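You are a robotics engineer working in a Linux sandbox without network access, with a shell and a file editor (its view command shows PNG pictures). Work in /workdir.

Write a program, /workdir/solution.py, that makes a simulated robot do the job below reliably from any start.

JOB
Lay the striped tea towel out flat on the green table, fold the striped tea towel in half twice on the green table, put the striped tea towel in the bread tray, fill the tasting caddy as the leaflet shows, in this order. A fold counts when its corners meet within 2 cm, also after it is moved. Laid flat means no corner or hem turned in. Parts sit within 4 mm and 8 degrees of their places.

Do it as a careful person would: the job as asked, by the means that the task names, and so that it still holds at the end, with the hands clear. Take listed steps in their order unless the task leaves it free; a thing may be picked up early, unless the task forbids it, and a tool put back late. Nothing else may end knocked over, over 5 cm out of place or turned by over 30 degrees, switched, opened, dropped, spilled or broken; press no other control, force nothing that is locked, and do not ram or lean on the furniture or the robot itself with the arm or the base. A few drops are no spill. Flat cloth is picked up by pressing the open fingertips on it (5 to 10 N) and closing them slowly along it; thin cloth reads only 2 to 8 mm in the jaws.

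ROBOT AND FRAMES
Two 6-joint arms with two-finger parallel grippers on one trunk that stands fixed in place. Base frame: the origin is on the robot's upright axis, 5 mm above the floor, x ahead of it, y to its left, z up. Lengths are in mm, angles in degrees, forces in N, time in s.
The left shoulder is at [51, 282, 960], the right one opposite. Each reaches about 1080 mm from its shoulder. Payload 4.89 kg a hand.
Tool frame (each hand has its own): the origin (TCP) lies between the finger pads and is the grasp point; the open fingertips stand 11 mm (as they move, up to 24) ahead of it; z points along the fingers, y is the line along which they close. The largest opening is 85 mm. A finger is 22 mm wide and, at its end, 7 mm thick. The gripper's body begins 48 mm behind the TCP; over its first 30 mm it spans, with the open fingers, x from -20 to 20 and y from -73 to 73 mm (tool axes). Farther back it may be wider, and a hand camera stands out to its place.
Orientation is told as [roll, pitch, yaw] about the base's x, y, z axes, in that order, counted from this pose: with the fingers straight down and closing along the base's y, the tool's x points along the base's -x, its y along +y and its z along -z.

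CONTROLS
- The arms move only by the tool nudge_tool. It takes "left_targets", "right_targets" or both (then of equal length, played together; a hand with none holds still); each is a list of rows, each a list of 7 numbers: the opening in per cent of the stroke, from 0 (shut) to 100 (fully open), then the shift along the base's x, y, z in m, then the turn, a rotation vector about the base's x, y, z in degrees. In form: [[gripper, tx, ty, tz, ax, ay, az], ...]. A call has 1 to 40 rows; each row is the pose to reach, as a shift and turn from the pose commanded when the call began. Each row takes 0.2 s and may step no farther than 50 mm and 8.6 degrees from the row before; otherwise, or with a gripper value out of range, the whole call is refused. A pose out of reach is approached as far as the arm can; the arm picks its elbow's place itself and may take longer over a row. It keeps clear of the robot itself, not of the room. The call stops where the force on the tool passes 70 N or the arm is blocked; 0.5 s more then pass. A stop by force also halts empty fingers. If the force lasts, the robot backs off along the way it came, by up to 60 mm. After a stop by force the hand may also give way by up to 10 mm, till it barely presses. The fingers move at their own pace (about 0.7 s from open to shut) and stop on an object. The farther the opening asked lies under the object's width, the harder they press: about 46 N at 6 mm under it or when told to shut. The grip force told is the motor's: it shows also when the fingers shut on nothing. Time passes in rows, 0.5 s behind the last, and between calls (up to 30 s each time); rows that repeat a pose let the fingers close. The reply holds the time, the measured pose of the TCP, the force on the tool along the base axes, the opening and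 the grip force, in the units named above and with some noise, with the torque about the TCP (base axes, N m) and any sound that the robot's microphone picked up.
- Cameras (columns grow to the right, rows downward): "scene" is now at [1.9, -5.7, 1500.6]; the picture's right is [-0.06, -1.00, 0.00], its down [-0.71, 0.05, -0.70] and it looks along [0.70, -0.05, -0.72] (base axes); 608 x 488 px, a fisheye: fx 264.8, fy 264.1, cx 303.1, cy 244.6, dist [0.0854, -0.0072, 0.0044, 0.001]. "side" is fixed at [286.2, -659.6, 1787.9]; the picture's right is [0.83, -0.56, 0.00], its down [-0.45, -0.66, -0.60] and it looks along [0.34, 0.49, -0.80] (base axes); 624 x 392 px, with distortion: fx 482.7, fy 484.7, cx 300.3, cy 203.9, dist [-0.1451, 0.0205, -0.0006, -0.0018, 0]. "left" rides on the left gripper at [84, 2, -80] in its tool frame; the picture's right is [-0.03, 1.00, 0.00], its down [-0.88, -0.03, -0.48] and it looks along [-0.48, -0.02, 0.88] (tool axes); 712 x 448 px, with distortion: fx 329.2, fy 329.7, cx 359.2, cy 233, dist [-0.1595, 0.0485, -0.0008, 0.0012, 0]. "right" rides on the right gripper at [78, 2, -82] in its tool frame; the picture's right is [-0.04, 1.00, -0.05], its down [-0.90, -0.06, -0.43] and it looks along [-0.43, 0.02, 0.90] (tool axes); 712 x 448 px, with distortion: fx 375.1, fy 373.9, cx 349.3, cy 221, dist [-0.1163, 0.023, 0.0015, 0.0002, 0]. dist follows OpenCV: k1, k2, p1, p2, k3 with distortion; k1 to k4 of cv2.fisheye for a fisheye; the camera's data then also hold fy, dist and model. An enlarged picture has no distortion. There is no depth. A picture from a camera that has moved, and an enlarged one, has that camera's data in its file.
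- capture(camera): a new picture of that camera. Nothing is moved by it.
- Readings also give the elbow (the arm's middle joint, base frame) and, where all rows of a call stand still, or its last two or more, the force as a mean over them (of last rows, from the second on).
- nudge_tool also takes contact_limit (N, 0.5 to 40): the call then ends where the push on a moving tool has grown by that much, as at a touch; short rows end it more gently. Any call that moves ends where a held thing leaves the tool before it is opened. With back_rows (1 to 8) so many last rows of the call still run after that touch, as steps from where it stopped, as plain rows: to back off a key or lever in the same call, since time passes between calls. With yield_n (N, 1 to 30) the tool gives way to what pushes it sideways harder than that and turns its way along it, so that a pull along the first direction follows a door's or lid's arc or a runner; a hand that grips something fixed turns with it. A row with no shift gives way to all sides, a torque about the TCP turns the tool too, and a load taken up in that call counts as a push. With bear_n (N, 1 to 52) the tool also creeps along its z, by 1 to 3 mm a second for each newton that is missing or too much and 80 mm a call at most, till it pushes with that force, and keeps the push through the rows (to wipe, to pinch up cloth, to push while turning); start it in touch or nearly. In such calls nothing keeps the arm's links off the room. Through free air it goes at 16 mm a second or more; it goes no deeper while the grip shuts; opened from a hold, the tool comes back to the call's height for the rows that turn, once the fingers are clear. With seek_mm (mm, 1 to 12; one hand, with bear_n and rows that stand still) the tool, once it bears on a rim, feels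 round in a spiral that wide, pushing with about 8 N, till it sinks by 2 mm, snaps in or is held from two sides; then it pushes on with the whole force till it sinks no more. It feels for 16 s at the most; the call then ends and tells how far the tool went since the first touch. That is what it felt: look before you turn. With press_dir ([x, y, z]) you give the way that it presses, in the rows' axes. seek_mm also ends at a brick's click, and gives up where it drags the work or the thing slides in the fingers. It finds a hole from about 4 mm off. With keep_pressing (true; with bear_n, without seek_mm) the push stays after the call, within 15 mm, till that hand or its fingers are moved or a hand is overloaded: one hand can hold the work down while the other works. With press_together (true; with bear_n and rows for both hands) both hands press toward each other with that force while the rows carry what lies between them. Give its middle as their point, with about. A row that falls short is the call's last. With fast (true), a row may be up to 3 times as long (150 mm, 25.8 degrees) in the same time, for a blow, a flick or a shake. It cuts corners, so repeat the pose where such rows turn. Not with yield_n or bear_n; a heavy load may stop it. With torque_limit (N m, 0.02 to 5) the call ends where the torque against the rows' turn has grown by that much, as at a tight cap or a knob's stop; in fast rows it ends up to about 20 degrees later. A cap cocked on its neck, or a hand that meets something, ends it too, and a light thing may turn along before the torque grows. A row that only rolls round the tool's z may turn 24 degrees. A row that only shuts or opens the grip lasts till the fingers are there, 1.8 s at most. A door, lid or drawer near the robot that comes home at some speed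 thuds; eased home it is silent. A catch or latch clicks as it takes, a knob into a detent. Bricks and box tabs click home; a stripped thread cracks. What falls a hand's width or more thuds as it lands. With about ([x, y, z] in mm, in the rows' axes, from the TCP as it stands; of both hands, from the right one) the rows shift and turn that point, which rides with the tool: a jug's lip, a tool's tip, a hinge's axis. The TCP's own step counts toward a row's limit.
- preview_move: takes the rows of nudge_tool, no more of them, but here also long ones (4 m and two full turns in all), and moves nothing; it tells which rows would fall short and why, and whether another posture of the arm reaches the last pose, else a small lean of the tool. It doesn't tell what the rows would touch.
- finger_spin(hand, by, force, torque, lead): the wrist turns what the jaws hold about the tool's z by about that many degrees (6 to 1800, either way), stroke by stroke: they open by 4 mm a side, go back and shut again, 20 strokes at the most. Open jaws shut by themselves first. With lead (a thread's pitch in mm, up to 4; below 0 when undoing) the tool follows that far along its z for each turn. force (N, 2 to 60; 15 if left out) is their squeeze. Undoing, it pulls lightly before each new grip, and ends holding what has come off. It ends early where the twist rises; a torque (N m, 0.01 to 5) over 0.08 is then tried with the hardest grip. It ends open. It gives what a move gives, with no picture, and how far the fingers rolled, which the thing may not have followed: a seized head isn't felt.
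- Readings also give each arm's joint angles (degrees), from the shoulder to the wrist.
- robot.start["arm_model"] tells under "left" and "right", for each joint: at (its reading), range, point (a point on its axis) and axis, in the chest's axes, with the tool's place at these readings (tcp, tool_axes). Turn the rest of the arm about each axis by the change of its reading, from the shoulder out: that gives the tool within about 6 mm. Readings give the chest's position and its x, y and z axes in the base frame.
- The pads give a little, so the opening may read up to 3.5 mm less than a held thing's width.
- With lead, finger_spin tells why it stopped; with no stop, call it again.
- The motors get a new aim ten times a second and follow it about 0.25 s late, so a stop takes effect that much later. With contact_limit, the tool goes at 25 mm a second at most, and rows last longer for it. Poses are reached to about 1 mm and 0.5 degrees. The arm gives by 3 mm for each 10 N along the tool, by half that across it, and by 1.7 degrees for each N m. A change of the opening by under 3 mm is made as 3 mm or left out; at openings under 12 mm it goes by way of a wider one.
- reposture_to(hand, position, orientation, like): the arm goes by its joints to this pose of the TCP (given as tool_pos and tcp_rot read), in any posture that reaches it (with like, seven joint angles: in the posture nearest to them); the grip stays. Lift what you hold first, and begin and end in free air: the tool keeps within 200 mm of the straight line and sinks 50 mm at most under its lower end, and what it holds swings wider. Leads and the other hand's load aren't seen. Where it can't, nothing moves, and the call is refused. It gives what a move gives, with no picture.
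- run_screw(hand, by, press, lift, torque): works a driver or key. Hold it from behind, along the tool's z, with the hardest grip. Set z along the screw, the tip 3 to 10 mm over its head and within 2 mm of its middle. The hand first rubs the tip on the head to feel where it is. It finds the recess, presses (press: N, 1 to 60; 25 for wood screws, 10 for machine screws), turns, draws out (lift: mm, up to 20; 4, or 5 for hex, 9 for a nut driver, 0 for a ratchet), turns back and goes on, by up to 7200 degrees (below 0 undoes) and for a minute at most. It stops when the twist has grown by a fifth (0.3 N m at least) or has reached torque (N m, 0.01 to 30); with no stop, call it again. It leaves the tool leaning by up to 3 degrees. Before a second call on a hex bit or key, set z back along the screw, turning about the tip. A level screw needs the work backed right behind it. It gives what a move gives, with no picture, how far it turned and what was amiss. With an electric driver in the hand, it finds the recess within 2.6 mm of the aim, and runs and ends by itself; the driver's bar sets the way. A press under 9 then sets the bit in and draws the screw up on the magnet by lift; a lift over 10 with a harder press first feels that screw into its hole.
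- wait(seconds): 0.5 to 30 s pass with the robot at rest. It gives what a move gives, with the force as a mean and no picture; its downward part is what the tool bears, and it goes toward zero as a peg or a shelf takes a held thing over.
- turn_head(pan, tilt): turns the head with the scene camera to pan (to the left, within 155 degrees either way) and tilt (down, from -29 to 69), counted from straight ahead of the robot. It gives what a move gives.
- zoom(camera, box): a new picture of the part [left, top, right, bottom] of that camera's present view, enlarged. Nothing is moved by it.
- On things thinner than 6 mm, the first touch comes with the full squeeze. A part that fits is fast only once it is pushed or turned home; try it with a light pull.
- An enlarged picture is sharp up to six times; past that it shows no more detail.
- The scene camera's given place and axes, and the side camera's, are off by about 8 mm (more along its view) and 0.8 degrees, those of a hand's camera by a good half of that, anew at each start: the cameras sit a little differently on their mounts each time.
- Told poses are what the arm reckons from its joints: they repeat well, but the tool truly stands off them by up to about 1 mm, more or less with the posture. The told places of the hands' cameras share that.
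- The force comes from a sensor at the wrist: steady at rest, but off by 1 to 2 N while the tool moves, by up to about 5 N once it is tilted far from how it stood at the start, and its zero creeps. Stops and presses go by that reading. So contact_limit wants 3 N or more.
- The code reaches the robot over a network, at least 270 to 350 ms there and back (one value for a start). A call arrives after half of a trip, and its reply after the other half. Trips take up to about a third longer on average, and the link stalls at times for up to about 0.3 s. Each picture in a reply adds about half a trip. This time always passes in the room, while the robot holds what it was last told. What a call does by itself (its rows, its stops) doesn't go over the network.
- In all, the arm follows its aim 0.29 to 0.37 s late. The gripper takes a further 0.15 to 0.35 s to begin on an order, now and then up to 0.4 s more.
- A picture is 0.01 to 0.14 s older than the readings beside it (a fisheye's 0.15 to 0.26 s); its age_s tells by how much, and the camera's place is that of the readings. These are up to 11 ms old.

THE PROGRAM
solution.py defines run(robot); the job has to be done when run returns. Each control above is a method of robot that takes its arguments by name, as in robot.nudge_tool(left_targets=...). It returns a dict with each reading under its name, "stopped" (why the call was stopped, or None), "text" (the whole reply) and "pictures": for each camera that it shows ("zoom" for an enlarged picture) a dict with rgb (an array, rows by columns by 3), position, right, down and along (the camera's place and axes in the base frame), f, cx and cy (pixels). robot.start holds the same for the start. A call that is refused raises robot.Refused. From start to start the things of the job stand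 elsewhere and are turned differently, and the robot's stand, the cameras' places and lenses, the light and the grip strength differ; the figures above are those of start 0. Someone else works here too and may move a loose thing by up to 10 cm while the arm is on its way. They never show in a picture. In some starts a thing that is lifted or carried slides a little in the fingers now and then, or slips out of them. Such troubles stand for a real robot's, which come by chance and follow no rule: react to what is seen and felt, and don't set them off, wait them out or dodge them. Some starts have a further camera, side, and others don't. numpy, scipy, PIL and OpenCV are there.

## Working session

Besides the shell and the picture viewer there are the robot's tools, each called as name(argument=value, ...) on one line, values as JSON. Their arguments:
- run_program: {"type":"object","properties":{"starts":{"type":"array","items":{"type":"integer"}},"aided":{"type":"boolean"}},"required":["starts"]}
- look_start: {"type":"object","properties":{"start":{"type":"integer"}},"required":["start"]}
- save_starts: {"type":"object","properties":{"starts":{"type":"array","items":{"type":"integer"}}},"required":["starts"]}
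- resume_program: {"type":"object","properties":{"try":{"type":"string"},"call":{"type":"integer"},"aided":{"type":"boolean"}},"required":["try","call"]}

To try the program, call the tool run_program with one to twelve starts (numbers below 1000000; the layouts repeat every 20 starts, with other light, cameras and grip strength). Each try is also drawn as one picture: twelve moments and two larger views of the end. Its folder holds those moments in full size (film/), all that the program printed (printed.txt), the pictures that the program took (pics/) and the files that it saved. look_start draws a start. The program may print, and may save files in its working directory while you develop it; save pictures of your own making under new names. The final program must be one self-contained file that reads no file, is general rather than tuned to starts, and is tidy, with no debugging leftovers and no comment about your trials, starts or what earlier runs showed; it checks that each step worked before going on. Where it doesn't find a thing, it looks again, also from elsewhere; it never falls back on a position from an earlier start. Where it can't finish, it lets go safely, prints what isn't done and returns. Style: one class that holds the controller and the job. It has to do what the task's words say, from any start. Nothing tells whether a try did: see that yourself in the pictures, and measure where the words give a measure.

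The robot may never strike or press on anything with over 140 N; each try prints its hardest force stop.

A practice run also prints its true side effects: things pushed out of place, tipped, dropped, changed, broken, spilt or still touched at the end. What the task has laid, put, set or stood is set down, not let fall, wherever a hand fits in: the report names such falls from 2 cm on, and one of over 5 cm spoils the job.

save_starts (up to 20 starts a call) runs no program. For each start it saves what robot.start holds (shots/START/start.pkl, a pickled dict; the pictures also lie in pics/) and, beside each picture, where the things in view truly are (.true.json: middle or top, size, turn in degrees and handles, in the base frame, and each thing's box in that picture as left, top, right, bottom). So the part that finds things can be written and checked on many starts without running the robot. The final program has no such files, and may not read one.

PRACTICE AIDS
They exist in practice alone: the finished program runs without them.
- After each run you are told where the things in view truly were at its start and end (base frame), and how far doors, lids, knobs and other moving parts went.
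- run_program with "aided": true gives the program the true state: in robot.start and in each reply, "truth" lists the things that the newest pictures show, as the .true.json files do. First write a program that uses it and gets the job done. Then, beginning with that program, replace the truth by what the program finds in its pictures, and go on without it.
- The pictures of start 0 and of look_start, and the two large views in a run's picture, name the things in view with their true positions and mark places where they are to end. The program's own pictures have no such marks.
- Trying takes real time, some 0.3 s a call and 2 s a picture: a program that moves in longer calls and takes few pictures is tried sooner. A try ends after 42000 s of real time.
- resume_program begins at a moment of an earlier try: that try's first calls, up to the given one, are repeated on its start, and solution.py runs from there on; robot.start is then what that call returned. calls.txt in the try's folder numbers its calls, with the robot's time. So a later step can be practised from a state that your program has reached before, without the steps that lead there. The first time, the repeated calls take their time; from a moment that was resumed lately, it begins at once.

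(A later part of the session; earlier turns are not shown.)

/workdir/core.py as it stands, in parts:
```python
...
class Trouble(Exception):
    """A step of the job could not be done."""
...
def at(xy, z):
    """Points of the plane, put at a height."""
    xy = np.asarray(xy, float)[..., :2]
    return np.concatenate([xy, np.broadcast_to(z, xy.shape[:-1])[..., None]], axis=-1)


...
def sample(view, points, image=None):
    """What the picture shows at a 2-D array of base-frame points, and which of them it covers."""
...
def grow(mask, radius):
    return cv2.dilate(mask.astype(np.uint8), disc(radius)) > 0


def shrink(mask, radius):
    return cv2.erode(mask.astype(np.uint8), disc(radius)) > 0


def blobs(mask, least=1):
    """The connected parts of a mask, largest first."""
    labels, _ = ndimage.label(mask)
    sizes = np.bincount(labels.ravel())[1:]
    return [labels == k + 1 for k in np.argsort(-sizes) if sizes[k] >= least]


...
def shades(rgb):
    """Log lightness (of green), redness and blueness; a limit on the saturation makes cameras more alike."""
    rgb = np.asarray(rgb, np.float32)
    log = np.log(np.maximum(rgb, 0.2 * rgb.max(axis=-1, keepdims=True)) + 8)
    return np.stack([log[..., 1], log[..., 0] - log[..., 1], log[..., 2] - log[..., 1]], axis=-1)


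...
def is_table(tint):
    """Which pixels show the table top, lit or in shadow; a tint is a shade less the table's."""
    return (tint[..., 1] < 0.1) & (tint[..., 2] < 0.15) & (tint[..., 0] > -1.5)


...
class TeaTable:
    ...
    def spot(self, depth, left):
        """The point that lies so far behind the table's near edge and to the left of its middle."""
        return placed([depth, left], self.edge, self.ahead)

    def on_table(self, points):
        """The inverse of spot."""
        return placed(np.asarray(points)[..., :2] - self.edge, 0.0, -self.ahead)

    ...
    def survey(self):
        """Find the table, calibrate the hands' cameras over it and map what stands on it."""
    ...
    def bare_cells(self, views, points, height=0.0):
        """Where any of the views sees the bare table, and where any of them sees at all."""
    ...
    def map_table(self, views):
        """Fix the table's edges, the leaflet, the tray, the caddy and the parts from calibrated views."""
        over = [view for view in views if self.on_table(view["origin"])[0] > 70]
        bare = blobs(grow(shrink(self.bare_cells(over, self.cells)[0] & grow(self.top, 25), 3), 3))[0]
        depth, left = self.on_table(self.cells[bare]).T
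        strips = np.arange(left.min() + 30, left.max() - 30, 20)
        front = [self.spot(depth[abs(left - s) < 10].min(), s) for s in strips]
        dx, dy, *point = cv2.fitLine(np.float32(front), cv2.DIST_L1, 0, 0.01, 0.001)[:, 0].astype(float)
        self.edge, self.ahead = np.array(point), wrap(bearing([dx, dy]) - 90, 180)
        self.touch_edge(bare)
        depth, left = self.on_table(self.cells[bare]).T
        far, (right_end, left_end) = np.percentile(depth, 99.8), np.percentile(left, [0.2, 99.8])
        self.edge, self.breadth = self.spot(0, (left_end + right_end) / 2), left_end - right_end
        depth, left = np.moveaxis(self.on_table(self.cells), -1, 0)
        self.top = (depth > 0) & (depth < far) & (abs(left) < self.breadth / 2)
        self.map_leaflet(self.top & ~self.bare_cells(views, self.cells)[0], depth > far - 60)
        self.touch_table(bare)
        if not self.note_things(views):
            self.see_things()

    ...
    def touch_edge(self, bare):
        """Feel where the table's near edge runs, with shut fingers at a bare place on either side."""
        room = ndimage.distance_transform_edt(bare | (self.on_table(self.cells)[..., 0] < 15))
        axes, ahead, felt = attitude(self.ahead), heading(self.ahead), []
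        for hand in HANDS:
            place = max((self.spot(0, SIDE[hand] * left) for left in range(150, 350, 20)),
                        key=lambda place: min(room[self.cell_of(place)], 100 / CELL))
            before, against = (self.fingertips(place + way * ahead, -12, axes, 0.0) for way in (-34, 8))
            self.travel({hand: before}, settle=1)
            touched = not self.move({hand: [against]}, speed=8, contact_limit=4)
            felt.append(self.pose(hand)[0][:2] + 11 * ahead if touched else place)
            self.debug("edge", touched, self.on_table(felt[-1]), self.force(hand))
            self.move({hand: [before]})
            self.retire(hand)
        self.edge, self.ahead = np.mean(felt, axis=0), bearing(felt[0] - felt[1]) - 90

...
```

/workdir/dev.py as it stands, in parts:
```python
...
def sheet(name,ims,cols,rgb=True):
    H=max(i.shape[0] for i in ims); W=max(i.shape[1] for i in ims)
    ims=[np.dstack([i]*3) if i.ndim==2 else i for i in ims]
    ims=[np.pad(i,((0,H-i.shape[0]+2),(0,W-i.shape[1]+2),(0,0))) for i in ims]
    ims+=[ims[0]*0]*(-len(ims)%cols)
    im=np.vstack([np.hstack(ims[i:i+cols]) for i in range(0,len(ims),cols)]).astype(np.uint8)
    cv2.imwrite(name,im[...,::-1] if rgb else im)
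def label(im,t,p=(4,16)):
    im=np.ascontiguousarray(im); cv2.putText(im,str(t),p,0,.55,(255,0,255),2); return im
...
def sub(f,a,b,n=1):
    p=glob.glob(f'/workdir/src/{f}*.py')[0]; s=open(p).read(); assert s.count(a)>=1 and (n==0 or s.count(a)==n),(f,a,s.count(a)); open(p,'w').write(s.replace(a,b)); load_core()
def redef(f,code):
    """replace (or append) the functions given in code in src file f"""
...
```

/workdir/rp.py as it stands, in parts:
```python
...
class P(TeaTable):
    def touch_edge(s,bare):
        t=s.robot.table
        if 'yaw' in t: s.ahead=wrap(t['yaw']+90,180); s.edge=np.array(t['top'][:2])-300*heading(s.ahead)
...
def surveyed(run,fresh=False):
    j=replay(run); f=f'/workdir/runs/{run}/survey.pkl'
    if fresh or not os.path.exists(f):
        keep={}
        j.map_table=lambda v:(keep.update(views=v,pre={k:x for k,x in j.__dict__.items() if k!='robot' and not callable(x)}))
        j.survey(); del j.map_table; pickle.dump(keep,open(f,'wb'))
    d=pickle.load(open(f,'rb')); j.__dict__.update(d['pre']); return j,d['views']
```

```bash
cd /workdir; python3 - <<'E'
from dev import *
redef('n_',
'''    def bare_cells(self, views, points, height=0.0, darkest=-np.inf):
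        """Where any of the views sees the bare table, and where any of them sees at all; glaring white is not table."""
        bare, covered = np.zeros((2, *points.shape[:2]), bool)
        for view in views:
            image, seen = sample(view, at(points, self.floor + height), cv2.GaussianBlur(view["rgb"], (0, 0), 0.7))
            tint = shades(image) - view["table"]
            bare |= seen & is_table(tint) & (tint[..., 0] > darkest) & (image[..., 0] < 246)
            covered |= seen
        return bare, covered

    def map_leaflet(self, bare, rear):
        """The height of the leaflet, which leans back from its foot at the rear of the table."""
        core = shrink(~grow(shrink(bare, 2), 2) | ~self.top, 16) & self.top
        core = ndimage.binary_propagation(shrink(core, 6) & rear, mask=core)
        if core.sum() < 1000:
            raise Trouble("the leaflet was not found")
        depth, left = self.on_table(self.cells[grow(core, 16) & self.top]).T
        foot = np.float32([(s, depth[abs(left - s) < 5].min()) for s in np.percentile(left, np.arange(12, 90, 3))])
        dx, dy, x, y = cv2.fitLine(foot, cv2.DIST_L1, 0, 0.01, 0.001)[:, 0]
        depth, left = np.moveaxis(self.on_table(self.cells), -1, 0)
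        behind = depth - y - (left - x) * dy / dx
        self.leaflet = np.clip(12 + 2.2 * behind, 0, 320) * (behind > 0) * grow(core, 24)
''')
sub('n_','self.map_leaflet(self.top & ~self.bare_cells(views, self.cells)[0], depth > far - 60)','self.map_leaflet(self.bare_cells(views, self.cells)[0], depth > far - 60)')
sub('n_','''        bare = blobs(grow(shrink(self.bare_cells(over, self.cells)[0] & grow(self.top, 25), 3), 3))[0]''','''        lit = self.bare_cells(over, self.cells, darkest=-0.45)[0]
        bare = blobs(grow(shrink(lit & grow(self.top, 32), 3), 3))[0]''')
E
cat > t64.py <<'E'
from rp import *
ims=[]
for f in sorted(glob.glob('runs/*/survey.pkl'),key=lambda f:int(f.split('start')[1].split('/')[0])):
    run=f.split('/')[1]; j,views=surveyed(run)
    j.note_things=lambda v:True
    keep={}
    def te(bare):
        keep['p']=np.array([j.spot(0,0)]); keep['a']=j.ahead; keep['b']=bare; P.touch_edge(j,bare)
    j.touch_edge=te
    j.map_table(views)
    print(run,'leaflet',(j.leaflet>0).sum(),'err',j.on_table(keep['p'])[0,0].round(1),round(keep['a']-j.ahead,2),round(j.breadth),round(j.on_table(j.cells[j.top])[:,0].max()))
    ims.append(label(np.dstack([keep['b']*255,j.top*155,(j.leaflet>0)*255]).astype(np.uint8)[::-1].transpose(1,0,2)[::-1][::2,100:620:2],run[9:]))
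sheet('v/a.png',ims,7)
E
python3 t64.py
```

```text
059_start73 leaflet 14516 err -0.0 -0.43 899 600
059_start74 leaflet 16626 err 1.0 -0.02 898 598
059_start75 leaflet 13404 err -0.6 -0.03 899 598
059_start76 leaflet 14366 err 1.4 -0.33 893 598
059_start77 leaflet 19531 err 1.6 0.02 894 596
059_start78 leaflet 11835 err 2.2 0.26 898 598
059_start79 leaflet 17102 err 3.5 -0.46 898 596
059_start80 leaflet 16496 err 1.1 -0.07 896 598
060_start81 leaflet 14188 err -3.7 -0.4 904 603
060_start82 leaflet 11596 err -0.7 0.2 898 598
060_start83 leaflet 13945 err -1.6 -0.29 900 595
060_start84 leaflet 15504 err 0.6 0.19 897 597
060_start85 leaflet 17754 err -3.8 0.1 899 595
060_start86 leaflet 16780 err 0.9 0.25 896 596
059_start87 leaflet 14300 err -2.1 -0.18 901 601
060_start88 leaflet 12291 err 1.1 0.55 897 595
059_start89 leaflet 12111 err 0.0 -0.34 900 599
060_start90 leaflet 17511 err -0.8 0.06 901 599
066_start91 leaflet 16933 err -1.2 0.09 895 596
066_start92 leaflet 15025 err -0.0 -0.07 896 598
066_start93 leaflet 14717 err 0.8 -0.19 897 597
066_start94 leaflet 16282 err 1.2 -0.08 897 597
066_start95 leaflet 13121 err 0.3 -0.01 898 598
066_start96 leaflet 14422 err -0.8 -0.37 897 598
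066_start97 leaflet 19074 err -0.0 0.0 897 594
066_start98 leaflet 11872 err 0.4 0.07 899 600
066_start99 leaflet 18885 err -2.5 -1.3 898 596
066_start100 leaflet 16426 err 0.0 -0.08 896 596
066_start101 leaflet 14169 err -1.5 -0.41 896 599
066_start102 leaflet 11529 err 1.0 0.2 897 597
073_start103 leaflet 13723 err -3.3 -0.26 910 600
073_start104 leaflet 15744 err 1.4 0.13 896 597
073_start105 leaflet 17758 err 2.1 0.29 897 595
073_start106 leaflet 16012 err 1.3 0.08 894 596
073_start107 leaflet 14681 err -0.2 -0.14 897 599
073_start108 leaflet 12122 err -0.8 0.42 898 596
073_start109 leaflet 12258 err -0.9 -0.36 898 599
073_start110 leaflet 17675 err -1.6 0.01 900 599
073_start111 leaflet 17084 err -2.4 0.03 895 596
073_start112 leaflet 14912 err -1.2 -0.35 896 596
074_start113 leaflet 14528 err 1.5 -0.43 898 601
074_start114 leaflet 17350 err 0.9 -0.05 895 596
074_start115 leaflet 13152 err -0.1 -0.18 898 598
074_start116 leaflet 14402 err -1.5 -0.41 897 598
074_start117 leaflet 19020 err 0.0 0.0 895 593
074_start118 leaflet 11841 err 0.4 0.15 900 599
074_start119 leaflet 17262 err 2.5 -0.61 900 599
074_start120 leaflet 16416 err 1.0 0.01 898 598
074_start121 leaflet 14062 err -1.4 -0.75 898 599
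074_start122 leaflet 11543 err 1.2 0.08 896 597
074_start123 leaflet 14136 err 1.6 -0.25 898 598
074_start127 leaflet 14400 err 0.0 -0.19 895 598
```

View /workdir/v/a.png

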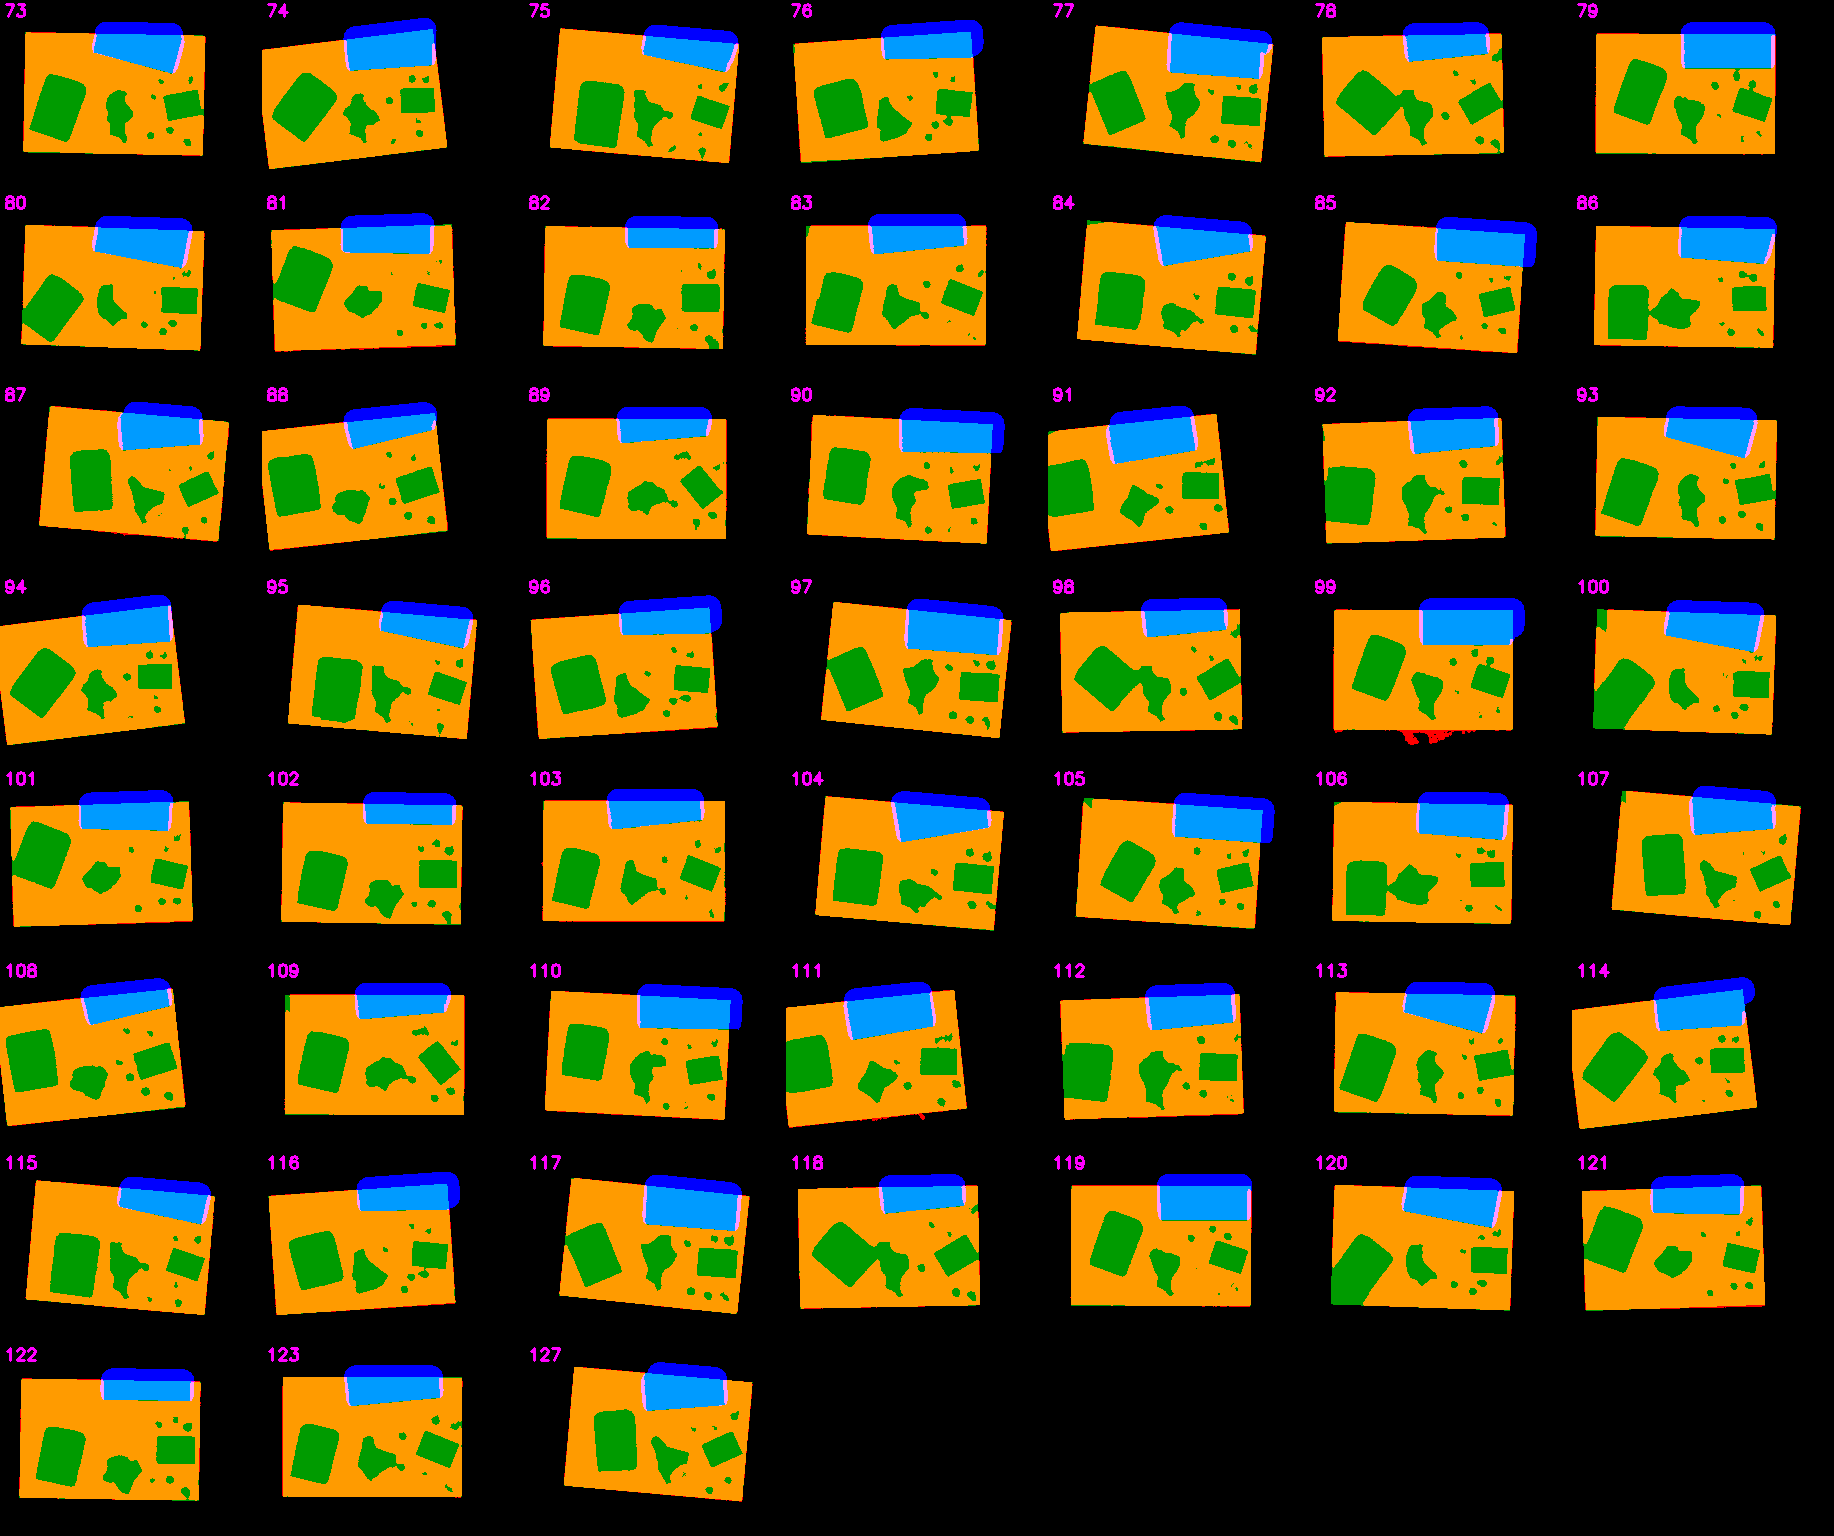

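```bash
cd /workdir; python3 - <<'E'
from dev import *
redef('n_',
'''    def bare_cells(self, views, points, height=0.0, margin=0.0):
        """Where any of the views sees the bare table, and where any of them sees at all; glaring white is not table."""
        bare, covered = np.zeros((2, *points.shape[:2]), bool)
        for view in views:
            image, seen = sample(view, at(points, self.floor + height), cv2.GaussianBlur(view["rgb"], (0, 0), 0.7))
            bare |= seen & is_table(shades(image) - view["table"] + margin) & (image[..., 0] < 246)
            covered |= seen
        return bare, covered

    def map_leaflet(self, bare, rear):
        """The height of the leaflet, which leans back from its foot at the rear of the table."""
        core = shrink(~grow(shrink(bare, 2), 2) | ~self.top, 16) & self.top
        core = ndimage.binary_propagation(shrink(core, 4) & rear, mask=core)
        if core.sum() < 800:
            return np.zeros(bare.shape)
        depth, left = self.on_table(self.cells[grow(core, 16) & self.top]).T
        foot = np.float32([(s, depth[abs(left - s) < 5].min()) for s in np.sort(left)[::len(left) // 32][4:-4]])
        dx, dy, x, y = cv2.fitLine(foot, cv2.DIST_L1, 0, 0.01, 0.001)[:, 0]
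        depth, left = np.moveaxis(self.on_table(self.cells), -1, 0)
        behind = depth - y - (left - x) * dy / dx
        return np.clip(12 + 2.2 * behind, 0, 320) * (behind > 0) * grow(core, 24)
''')
sub('n_','self.map_leaflet(self.bare_cells(views, self.cells)[0], depth > far - 60)','self.leaflet = self.map_leaflet(self.bare_cells(views, self.cells, margin=0.035)[0], depth > far - 60)')
sub('n_','''        lit = self.bare_cells(over, self.cells, darkest=-0.45)[0]
        bare = blobs(grow(shrink(lit & grow(self.top, 32), 3), 3))[0]''','''        bare = blobs(grow(shrink(self.bare_cells(over, self.cells, margin=0.025)[0] & grow(self.top, 32), 3), 3))[0]''')
sub('n_','for way in (-34, 8))','for way in (-34, 26))')
E
python3 t64.py | awk '{printf "%s %s %s %s %s %s | ", $1,$3,$5,$6,$7,$8}'
```

```text
059_start73 14642 -0.6 -0.52 898 599 | 059_start74 16600 1.3 -0.03 898 597 | 059_start75 13488 -0.7 -0.14 899 598 | 059_start76 14425 2.4 -0.44 893 598 | 059_start77 19513 1.3 -0.1 894 595 | 059_start78 11935 0.1 0.13 899 598 | 059_start79 17291 1.0 -0.45 895 596 | 059_start80 16506 0.4 -0.21 896 598 | 060_start81 14183 -2.6 -0.41 902 602 | 060_start82 11558 -0.5 0.14 897 597 | 060_start83 13829 -1.5 -0.3 900 592 | 060_start84 15600 0.1 -0.0 896 596 | 060_start85 17724 -3.2 0.08 898 595 | 060_start86 16815 0.8 0.14 896 595 | 059_start87 14525 -2.3 -0.25 899 600 | 060_start88 12353 0.6 0.47 898 595 | 059_start89 12026 -1.0 -0.03 900 596 | 060_start90 17590 -0.8 -0.0 900 598 | 066_start91 17174 -0.8 0.03 895 595 | 066_start92 15029 -1.1 -0.19 895 597 | 066_start93 14686 1.2 -0.35 897 597 | 066_start94 16306 1.4 -0.08 897 596 | 066_start95 13176 -0.1 -0.08 898 597 | 066_start96 14523 -0.6 -0.49 897 598 | 066_start97 19040 -0.0 0.0 897 593 | 066_start98 11867 -0.3 -0.02 899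 599 | 066_start99 19025 1.9 -0.55 895 596 | 066_start100 16378 0.1 -0.09 896 596 | 066_start101 14208 -2.3 -0.4 897 598 | 066_start102 11502 1.3 0.05 896 597 | 073_start103 13838 -5.2 -0.51 908 600 | 073_start104 15787 0.9 0.07 896 596 | 073_start105 17760 1.1 0.2 897 595 | 073_start106 16044 1.7 0.08 895 595 | 073_start107 14750 0.4 -0.14 897 598 | 073_start108 12159 0.7 0.34 897 595 | 073_start109 12134 0.5 -0.45 898 596 | 073_start110 17697 -1.0 -0.11 900 598 | 073_start111 17172 0.3 0.2 895 595 | 073_start112 14929 0.5 -0.41 896 595 | 074_start113 14587 1.3 -0.56 897 600 | 074_start114 17593 1.1 -0.09 896 596 | 074_start115 13204 2.0 -0.31 897 598 | 074_start116 14442 -0.7 -0.42 897 597 | 074_start117 19046 -0.0 0.0 896 593 | 074_start118 11938 -0.1 0.06 900 598 | 074_start119 17271 3.2 -0.62 898 599 | 074_start120 16535 0.5 -0.02 898 598 | 074_start121 14137 -2.8 -0.81 897 598 | 074_start122 11636 1.5 -0.1 896 596 | 074_start123 14229 0.2 -0.49 898 598 | 074_start127 14524 0.1 -0.1 894 597 | 
```

View /workdir/v/a.png

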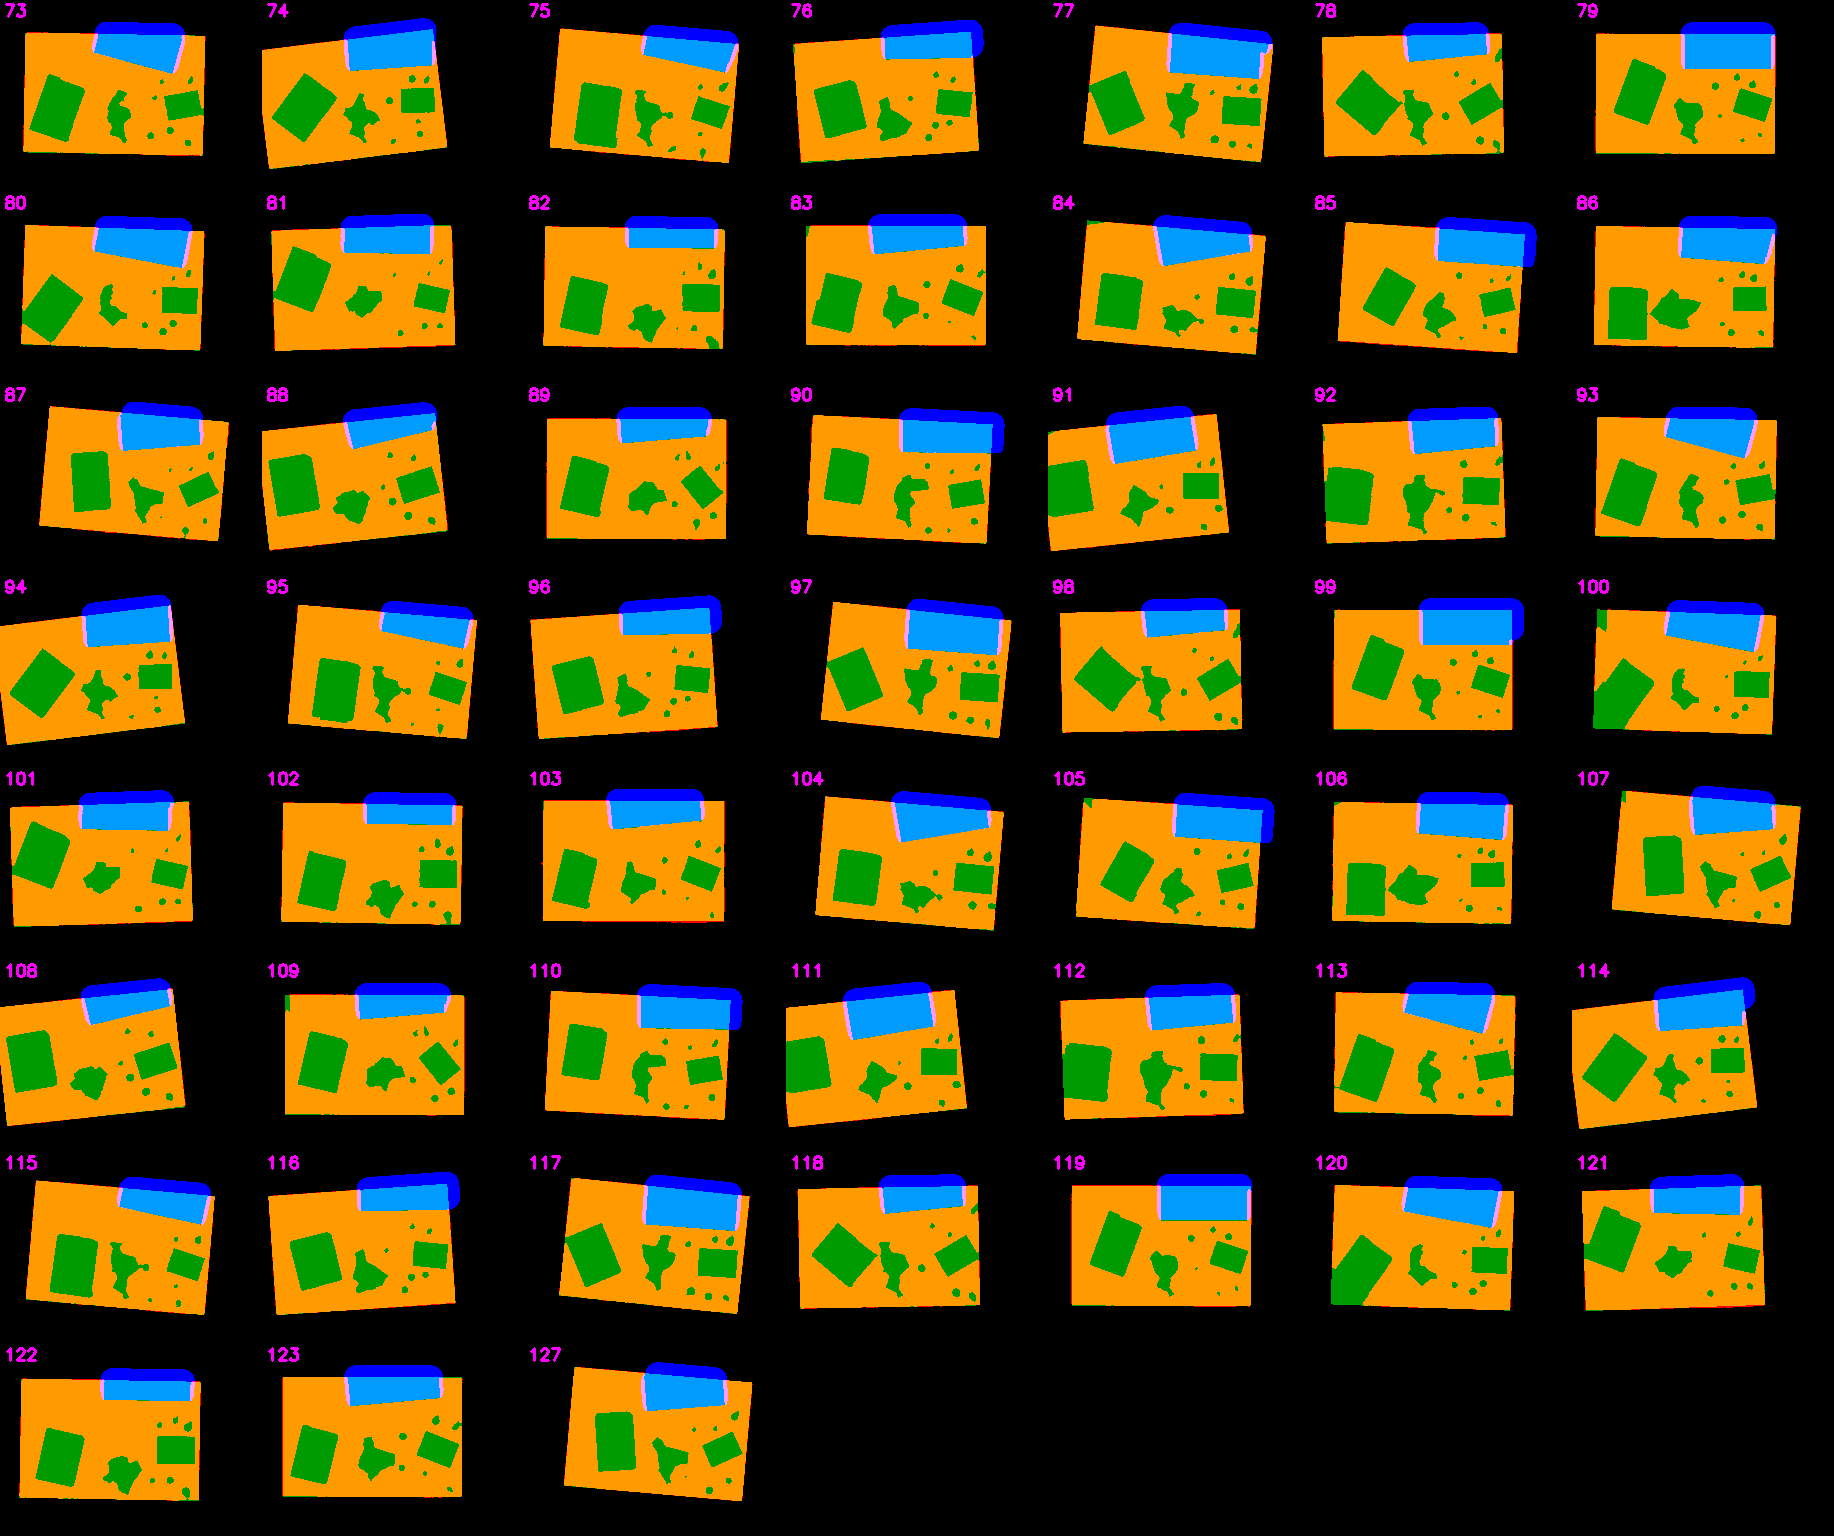

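```bash
cd /workdir; cat drop.py; grep -l "locate" runs/*/log.txt | tr '\n' ' '; grep -h ">> locate" runs/*/log.txt | sed 's/.*kind/kind/' | cut -c1-220 | head -70; ls runs/062_start84 | head -40; ls *.py | xargs grep -l find_pose
```

```text
import sys; sys.path.insert(0,"/workdir")
from dj import *
def topple(j,part,place,height,lean):
    taken=j.take_part(part,place,0.0,0.0)
    if not taken: return
    hand,axes=taken
    axes=turn((j.outward(hand,place)-75-j.wrist_yaw(hand,at(place,800),axes))*UP)@axes
    j.swing(hand,j.part_grip(part,0,axes,None,75,place),height=120,settle=1)
    if j.holds_part(hand):
        R=turn(lean*axes[:,1])@axes
        j.move({hand:[j.part_grip(part,0,R,None,75,place),j.part_grip(part,0,R,None,height,place)]},speed=80,settle=1)
    j.release_part(hand)
def run(robot):
    r=Rec(robot); j=J(r); j.survey(); j.plan_bed(); save(j,'survey')
    rng=np.random.default_rng(startno())
    picks=[j.parts[rng.integers(3)],j.parts[3+startno()%3],j.parts[3+(startno()+1)%3]]
    used=[]
    for k,part in enumerate(picks):
        others=[p['place'] for p in j.parts if p is not part]+used
        d=ndimage.distance_transform_edt(~j.under_caddy())*CELL
        ok=((d>12)&(d<45) if k!=startno()%4 else shrink(j.under_caddy(),12))&shrink(j.top,25)&~grow(j.leaflet>0,25)
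        for o in others: ok&=np.linalg.norm(j.cells-o,axis=-1)>75
        if not ok.any(): continue
        place=j.cells[ok][rng.integers(ok.sum())]; used.append(place)
        topple(j,part,place,60 if k==startno()%4 else 45,55)
        j.parts=[p for p in j.parts if p is not part]
    save(j,'fallen')
    views=[]; look=j.look
    j.look=lambda *a:(views.append(look(*a)),views[-1])[1]
    j.see_things(); j.look=look
    out={'views':views,'fine':[]}
    j.see_caddy()
    for t in [t for t in r.truth if 'jar' in t['name'] or 'spoon pot' in t['name']]:
        m=np.array(t['centre'])[:2]
        if min(dist(m,u) for u in used)<70:
            V=[]
            for d in (-90,0,90):
                j.swing('right',j.vantage('right',m,j.outward('right',m)+d,280,0,28),settle=1); V.append(j.look('right'))
            out['fine'].append((t,V)); r.log('FALLEN',t)
    pickle.dump(out,open('fallen.pkl','wb')); save(j,'end')
runs/061_start84/log.txt runs/062_start84/log.txt runs/063_start82/log.txt runs/064_start90/log.txt runs/065_start85/log.txt runs/073_start111/log.txt runs/073_start112/log.txt kind': 'pot', 'place': [766.1, -326.5], 'fallen': True, 'foot': 11.96}, ['view', 'view', 'view', 'view', 'view', 'view', 'view', 'view', 'view', 'view'], 'arr'] = [766.1, -326.5, 779.1, -82.2, -12.5] cpu 3.6
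kind': 'red', 'place': [696.4, -302.8], 'fallen': True, 'foot': 0.0}, ['view', 'view', 'view', 'view', 'view', 'view', 'view', 'view', 'view', 'view'], 'arr'] = [696.4, -302.8, 759.3, -54.8, -5.9] cpu 3.8
kind': 'orange', 'place': [736.7, -210.3], 'foot': 0.0, 'fallen': True}, ['view', 'view', 'view'], 'arr'] = [736.7, -210.3, 760.3, -54.1, -6.1] cpu 0.8
kind': 'orange', 'place': [737.0, -210.5], 'foot': 0.0, 'fallen': True}, ['view', 'view', 'view'], 'arr'] = [737.0, -210.5, 760.0, -55.2, -5.2] cpu 1.4
kind': 'orange', 'place': [880.3, -23.0], 'foot': 0.0, 'fallen': True}, ['view', 'view', 'view'], 'arr'] = [880.3, -23.0, 760.5, -62.1, -8.3] cpu 0.9
kind': 'orange', 'place': [880.0, -25.2], 'foot': 0.0, 'fallen': True}, ['view', 'view', 'view'], 'arr'] = [880.0, -25.2, 759.6, -63.1, -9.4] cpu 0.8
kind': 'orange', 'place': [880.3, -30.2], 'foot': 0.0, 'fallen': True}, ['view', 'view', 'view'], 'arr'] = [880.3, -30.2, 760.1, -73.3, -11.7] cpu 0.9
kind': 'orange', 'place': [878.8, -26.9], 'foot': 0.0, 'fallen': True}, ['view', 'view', 'view'], 'arr'] = [878.8, -26.9, 760.2, -69.3, -10.2] cpu 0.9
kind': 'orange', 'place': [880.8, -25.3], 'foot': 0.0, 'fallen': True}, ['view', 'view', 'view'], 'arr'] = [880.8, -25.3, 759.8, -64.3, -10.0] cpu 0.9
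kind': 'orange', 'place': [879.2, -27.9], 'foot': 0.0, 'fallen': True}, ['view', 'view', 'view'], 'arr'] = [879.2, -27.9, 760.2, -67.6, -9.4] cpu 0.9
kind': 'orange', 'place': [882.2, -31.5], 'foot': 0.0, 'fallen': True}, ['view', 'view', 'view'], 'arr'] = [882.2, -31.5, 760.4, -73.6, -12.0] cpu 0.9
kind': 'orange', 'place': [872.8, -10.1], 'foot': 0.0, 'fallen': True}, ['view', 'view', 'view'], 'arr'] = [872.8, -10.1, 760.8, -69.4, -6.7] cpu 0.8
kind': 'orange', 'place': [880.5, -28.9], 'foot': 0.0, 'fallen': True}, ['view', 'view', 'view'], 'arr'] = [880.5, -28.9, 760.7, -71.8, -12.0] cpu 0.9
kind': 'orange', 'place': [880.8, -26.1], 'foot': 0.0, 'fallen': True}, ['view', 'view', 'view'], 'arr'] = [880.8, -26.1, 760.4, -66.7, -9.7] cpu 0.9
kind': 'orange', 'place': [878.8, -28.4], 'foot': 0.0, 'fallen': True}, ['view', 'view', 'view'], 'arr'] = [878.8, -28.4, 760.0, -70.9, -12.1] cpu 0.9
kind': 'pot', 'place': [765.9, -326.6], 'fallen': True, 'foot': 11.96}, ['view', 'view', 'view', 'view', 'view', 'view', 'view', 'view', 'view', 'view'], 'arr'] = [765.9, -326.6, 779.5, -83.1, -15.4] cpu 4.0
kind': 'red', 'place': [697.0, -302.6], 'fallen': True, 'foot': 0.0}, ['view', 'view', 'view', 'view', 'view', 'view', 'view', 'view', 'view', 'view'], 'arr'] = [697.0, -302.6, 759.7, -52.7, -6.4] cpu 3.7
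kind': 'orange', 'place': [736.8, -210.4], 'foot': 0.0, 'fallen': True}, ['view', 'view', 'view'], 'arr'] = [736.8, -210.4, 760.0, -53.8, -5.7] cpu 1.0
kind': 'orange', 'place': [737.4, -210.5], 'foot': 0.0, 'fallen': True}, ['view', 'view', 'view'], 'arr'] = [737.4, -210.5, 760.3, -55.2, -5.3] cpu 1.6
kind': 'orange', 'place': [623.3, -251.1], 'foot': 0.0, 'fallen': True}, ['view', 'view', 'view'], 'arr'] = [623.3, -251.1, 760.7, 104.4, -7.0] cpu 1.7
kind': 'orange', 'place': [625.8, -250.7], 'foot': 0.0, 'fallen': False}, ['view', 'view', 'view'], 'arr'] = [625.8, -250.7, 765.1, 110.3, 89.8] cpu 0.9
kind': 'pot', 'place': [766.0, -326.8], 'fallen': True, 'foot': 11.96}, ['view', 'view', 'view'], 'arr'] = [766.0, -326.8, 780.1, -80.7, -19.6] cpu 1.6
kind': 'pot', 'place': [766.0, -326.8], 'fallen': True, 'foot': 11.96}, ['view', 'view', 'view'], 'arr'] = None cpu 2.4
kind': 'red', 'place': [697.4, -303.1], 'fallen': True, 'foot': 0.0}, ['view', 'view', 'view'], 'arr'] = [697.4, -303.1, 760.5, -53.8, -5.9] cpu 1.6
kind': 'red', 'place': [725.7, 75.3], 'fallen': True, 'foot': 0.0}, ['view', 'view', 'view'], 'arr'] = [725.7, 75.3, 759.6, 124.2, -7.3] cpu 2.1
kind': 'red', 'place': [726.5, 75.3], 'fallen': False, 'foot': 0.0}, ['view', 'view', 'view'], 'arr'] = [726.5, 75.3, 764.7, -129.1, 85.1] cpu 2.4
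kind': 'pot', 'place': [859.0, -104.8], 'fallen': True, 'foot': 0.0}, ['view', 'view', 'view', 'view', 'view', 'view', 'view', 'view', 'view', 'view'], 'arr'] = [859.0, -104.8, 757.1, 114.8, 8.7] cpu 2.9
kind': 'orange', 'place': [818.8, -135.8], 'foot': 0.0, 'fallen': True}, ['view', 'view', 'view'], 'arr'] = [818.8, -135.8, 759.0, -63.8, -8.0] cpu 0.8
kind': 'purple', 'place': [857.0, -231.5], 'foot': 11.79, 'fallen': True}, ['view', 'view', 'view'], 'arr'] = [857.0, -231.5, 780.6, -53.2, 19.7] cpu 0.8
kind': 'orange', 'place': [818.6, -135.7], 'foot': 0.0, 'fallen': True}, ['view', 'view', 'view'], 'arr'] = [818.6, -135.7, 759.1, -63.5, -8.1] cpu 1.9
kind': 'orange', 'place': [652.2, -226.2], 'foot': 0.0, 'fallen': True}, ['view', 'view', 'view'], 'arr'] = [652.2, -226.2, 760.1, -70.4, -8.5] cpu 1.4
kind': 'orange', 'place': [649.9, -225.6], 'foot': 0.0, 'fallen': False}, ['view', 'view', 'view'], 'arr'] = [649.9, -225.6, 765.4, -106.6, 89.8] cpu 1.4
kind': 'purple', 'place': [857.3, -232.0], 'foot': 11.79, 'fallen': True}, ['view', 'view', 'view'], 'arr'] = [857.3, -232.0, 780.8, -53.3, 21.1] cpu 0.8
kind': 'purple', 'place': [746.3, 128.4], 'foot': 0.0, 'fallen': True}, ['view', 'view', 'view'], 'arr'] = [746.3, 128.4, 761.0, 127.1, -8.8] cpu 0.8
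kind': 'purple', 'place': [751.5, 124.2], 'foot': 0.0, 'fallen': False}, ['view', 'view', 'view'], 'arr'] = [751.5, 124.2, 764.8, -122.8, 88.2] cpu 0.8
kind': 'pot', 'place': [858.6, -107.7], 'fallen': True, 'foot': 0.0}, ['view', 'view', 'view'], 'arr'] = [858.6, -107.7, 761.3, 112.4, 5.0] cpu 2.0
kind': 'pot', 'place': [845.0, -39.1], 'fallen': True, 'foot': 0.0}, ['view', 'view', 'view'], 'arr'] = None cpu 2.1
kind': 'pot', 'place': [649.7, -244.4], 'fallen': True, 'foot': 0.0}, ['view', 'view', 'view', 'view', 'view', 'view', 'view', 'view', 'view', 'view'], 'arr'] = [649.7, -244.4, 754.9, -69.4, -1.2] cpu 4.6
kind': 'red', 'place': [882.1, -280.3], 'fallen': True, 'foot': 0.0}, ['view', 'view', 'view', 'view', 'view', 'view', 'view', 'view', 'view', 'view'], 'arr'] = [882.1, -280.3, 753.7, -62.9, -8.7] cpu 3.3
kind': 'orange', 'place': [772.7, -302.9], 'fallen': True, 'foot': 10.54}, ['view', 'view', 'view', 'view', 'view', 'view', 'view', 'view', 'view', 'view'], 'arr'] = [772.7, -302.9, 769.6, -88.8, -19.6] cpu 3.5
kind': 'pot', 'place': [650.4, -244.6], 'fallen': True, 'foot': 0.0}, ['view', 'view', 'view'], 'arr'] = [650.4, -244.6, 754.8, -72.0, 7.5] cpu 1.5
kind': 'pot', 'place': [642.2, 137.7], 'fallen': True, 'foot': 0.0}, ['view', 'view', 'view'], 'arr'] = None cpu 1.6
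kind': 'red', 'place': [881.7, -280.9], 'fallen': True, 'foot': 0.0}, ['view', 'view', 'view'], 'arr'] = [881.7, -280.9, 755.6, -63.9, -5.0] cpu 1.0
kind': 'red', 'place': [655.7, 155.0], 'fallen': True, 'foot': 0.0}, ['view', 'view', 'view'], 'arr'] = [655.7, 155.0, 795.8, 61.2, -14.1] cpu 2.2
kind': 'red', 'place': [650.4, 149.6], 'fallen': True, 'foot': 0.0}, ['view', 'view', 'view'], 'arr'] = [650.4, 149.6, 799.5, -114.0, 5.4] cpu 2.1
kind': 'red', 'place': [652.6, 153.1], 'fallen': True, 'foot': 0.0}, ['view', 'view', 'view'], 'arr'] = [652.6, 153.1, 799.8, 65.2, 15.3] cpu 2.2
kind': 'red', 'place': [651.8, 149.1], 'fallen': True, 'foot': 0.0}, ['view', 'view', 'view'], 'arr'] = [651.8, 149.1, 797.4, 60.7, 3.0] cpu 2.3
kind': 'red', 'place': [653.7, 155.1], 'fallen': True, 'foot': 0.0}, ['view', 'view', 'view'], 'arr'] = [653.7, 155.1, 799.7, 66.1, 13.2] cpu 2.1
kind': 'red', 'place': [652.0, 151.6], 'fallen': True, 'foot': 0.0}, ['view', 'view', 'view'], 'arr'] = [652.0, 151.6, 799.0, 65.2, 7.5] cpu 2.0
kind': 'red', 'place': [653.0, 152.4], 'fallen': True, 'foot': 0.0}, ['view', 'view', 'view'], 'arr'] = [653.0, 152.4, 799.0, 63.6, 5.2] cpu 1.9
kind': 'pot', 'place': [637.5, -193.0], 'fallen': True, 'foot': 0.0}, ['view', 'view', 'view', 'view', 'view', 'view', 'view', 'view', 'view', 'view'], 'arr'] = [637.5, -193.0, 762.9, -116.7, -1.7] cpu 4.3
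kind': 'orange'}, ['view', 'view', 'view', 'view', 'view', 'view', 'view', 'view', 'view', 'view'], 'arr'] = None cpu 2.6
kind': 'pot', 'place': [637.6, -193.0], 'fallen': True, 'foot': 0.0}, ['view', 'view', 'view'], 'arr'] = [637.6, -193.0, 761.9, -116.3, 2.5] cpu 1.6
kind': 'pot', 'place': [622.2, -177.0], 'fallen': True, 'foot': 0.0}, ['view', 'view', 'view'], 'arr'] = [622.2, -177.0, 762.1, 113.6, 3.4] cpu 1.8
kind': 'orange', 'place': [778.0, -112.1], 'foot': 0.0, 'fallen': True}, ['view', 'view', 'view'], 'arr'] = [778.0, -112.1, 759.9, -105.5, -18.9] cpu 0.8
kind': 'orange', 'place': [777.9, -108.8], 'foot': 0.0, 'fallen': True}, ['view', 'view', 'view'], 'arr'] = [777.9, -108.8, 761.0, 74.6, -8.4] cpu 0.8
kind': 'orange', 'place': [625.0, -176.7], 'foot': 0.0, 'fallen': False}, ['view', 'view', 'view'], 'arr'] = [625.0, -176.7, 765.1, 99.5, 89.3] cpu 0.9
kind': 'purple', 'place': [699.4, -318.4], 'foot': 0.0, 'fallen': True}, ['view', 'view', 'view'], 'arr'] = [699.4, -318.4, 761.4, -58.9, -2.6] cpu 0.8
kind': 'purple', 'place': [700.2, -318.5], 'foot': 0.0, 'fallen': True}, ['view', 'view', 'view'], 'arr'] = [700.2, -318.5, 761.3, -60.1, -2.4] cpu 1.4
kind': 'purple', 'place': [625.6, -200.9], 'foot': 0.0, 'fallen': True}, ['view', 'view', 'view'], 'arr'] = [625.6, -200.9, 761.7, -68.2, -9.4] cpu 0.8
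kind': 'purple', 'place': [626.1, -202.8], 'foot': 0.0, 'fallen': False}, ['view', 'view', 'view'], 'arr'] = [626.1, -202.8, 764.4, 115.1, 88.0] cpu 0.9
kind': 'purple', 'place': [653.2, -234.4], 'foot': 0.0, 'fallen': False}, ['view', 'view', 'view'], 'arr'] = [653.2, -234.4, 761.9, -165.3, 86.3] cpu 0.9
kind': 'red', 'place': [949.8, -173.5], 'foot': 0.0, 'fallen': False}, ['view', 'view', 'view'], 'arr'] = [949.8, -173.5, 763.4, 34.8, 89.9] cpu 0.8
calls.txt
film
film.png
log.txt
pics
printed.txt
replies.pkl
see01.pkl
see01_top.png
solution.py
state_end.pkl
state_see01.pkl
state_seen.pkl
cand_071.py
cand_073.py
core.py
final_066.py
final_074.py
t44.py
```

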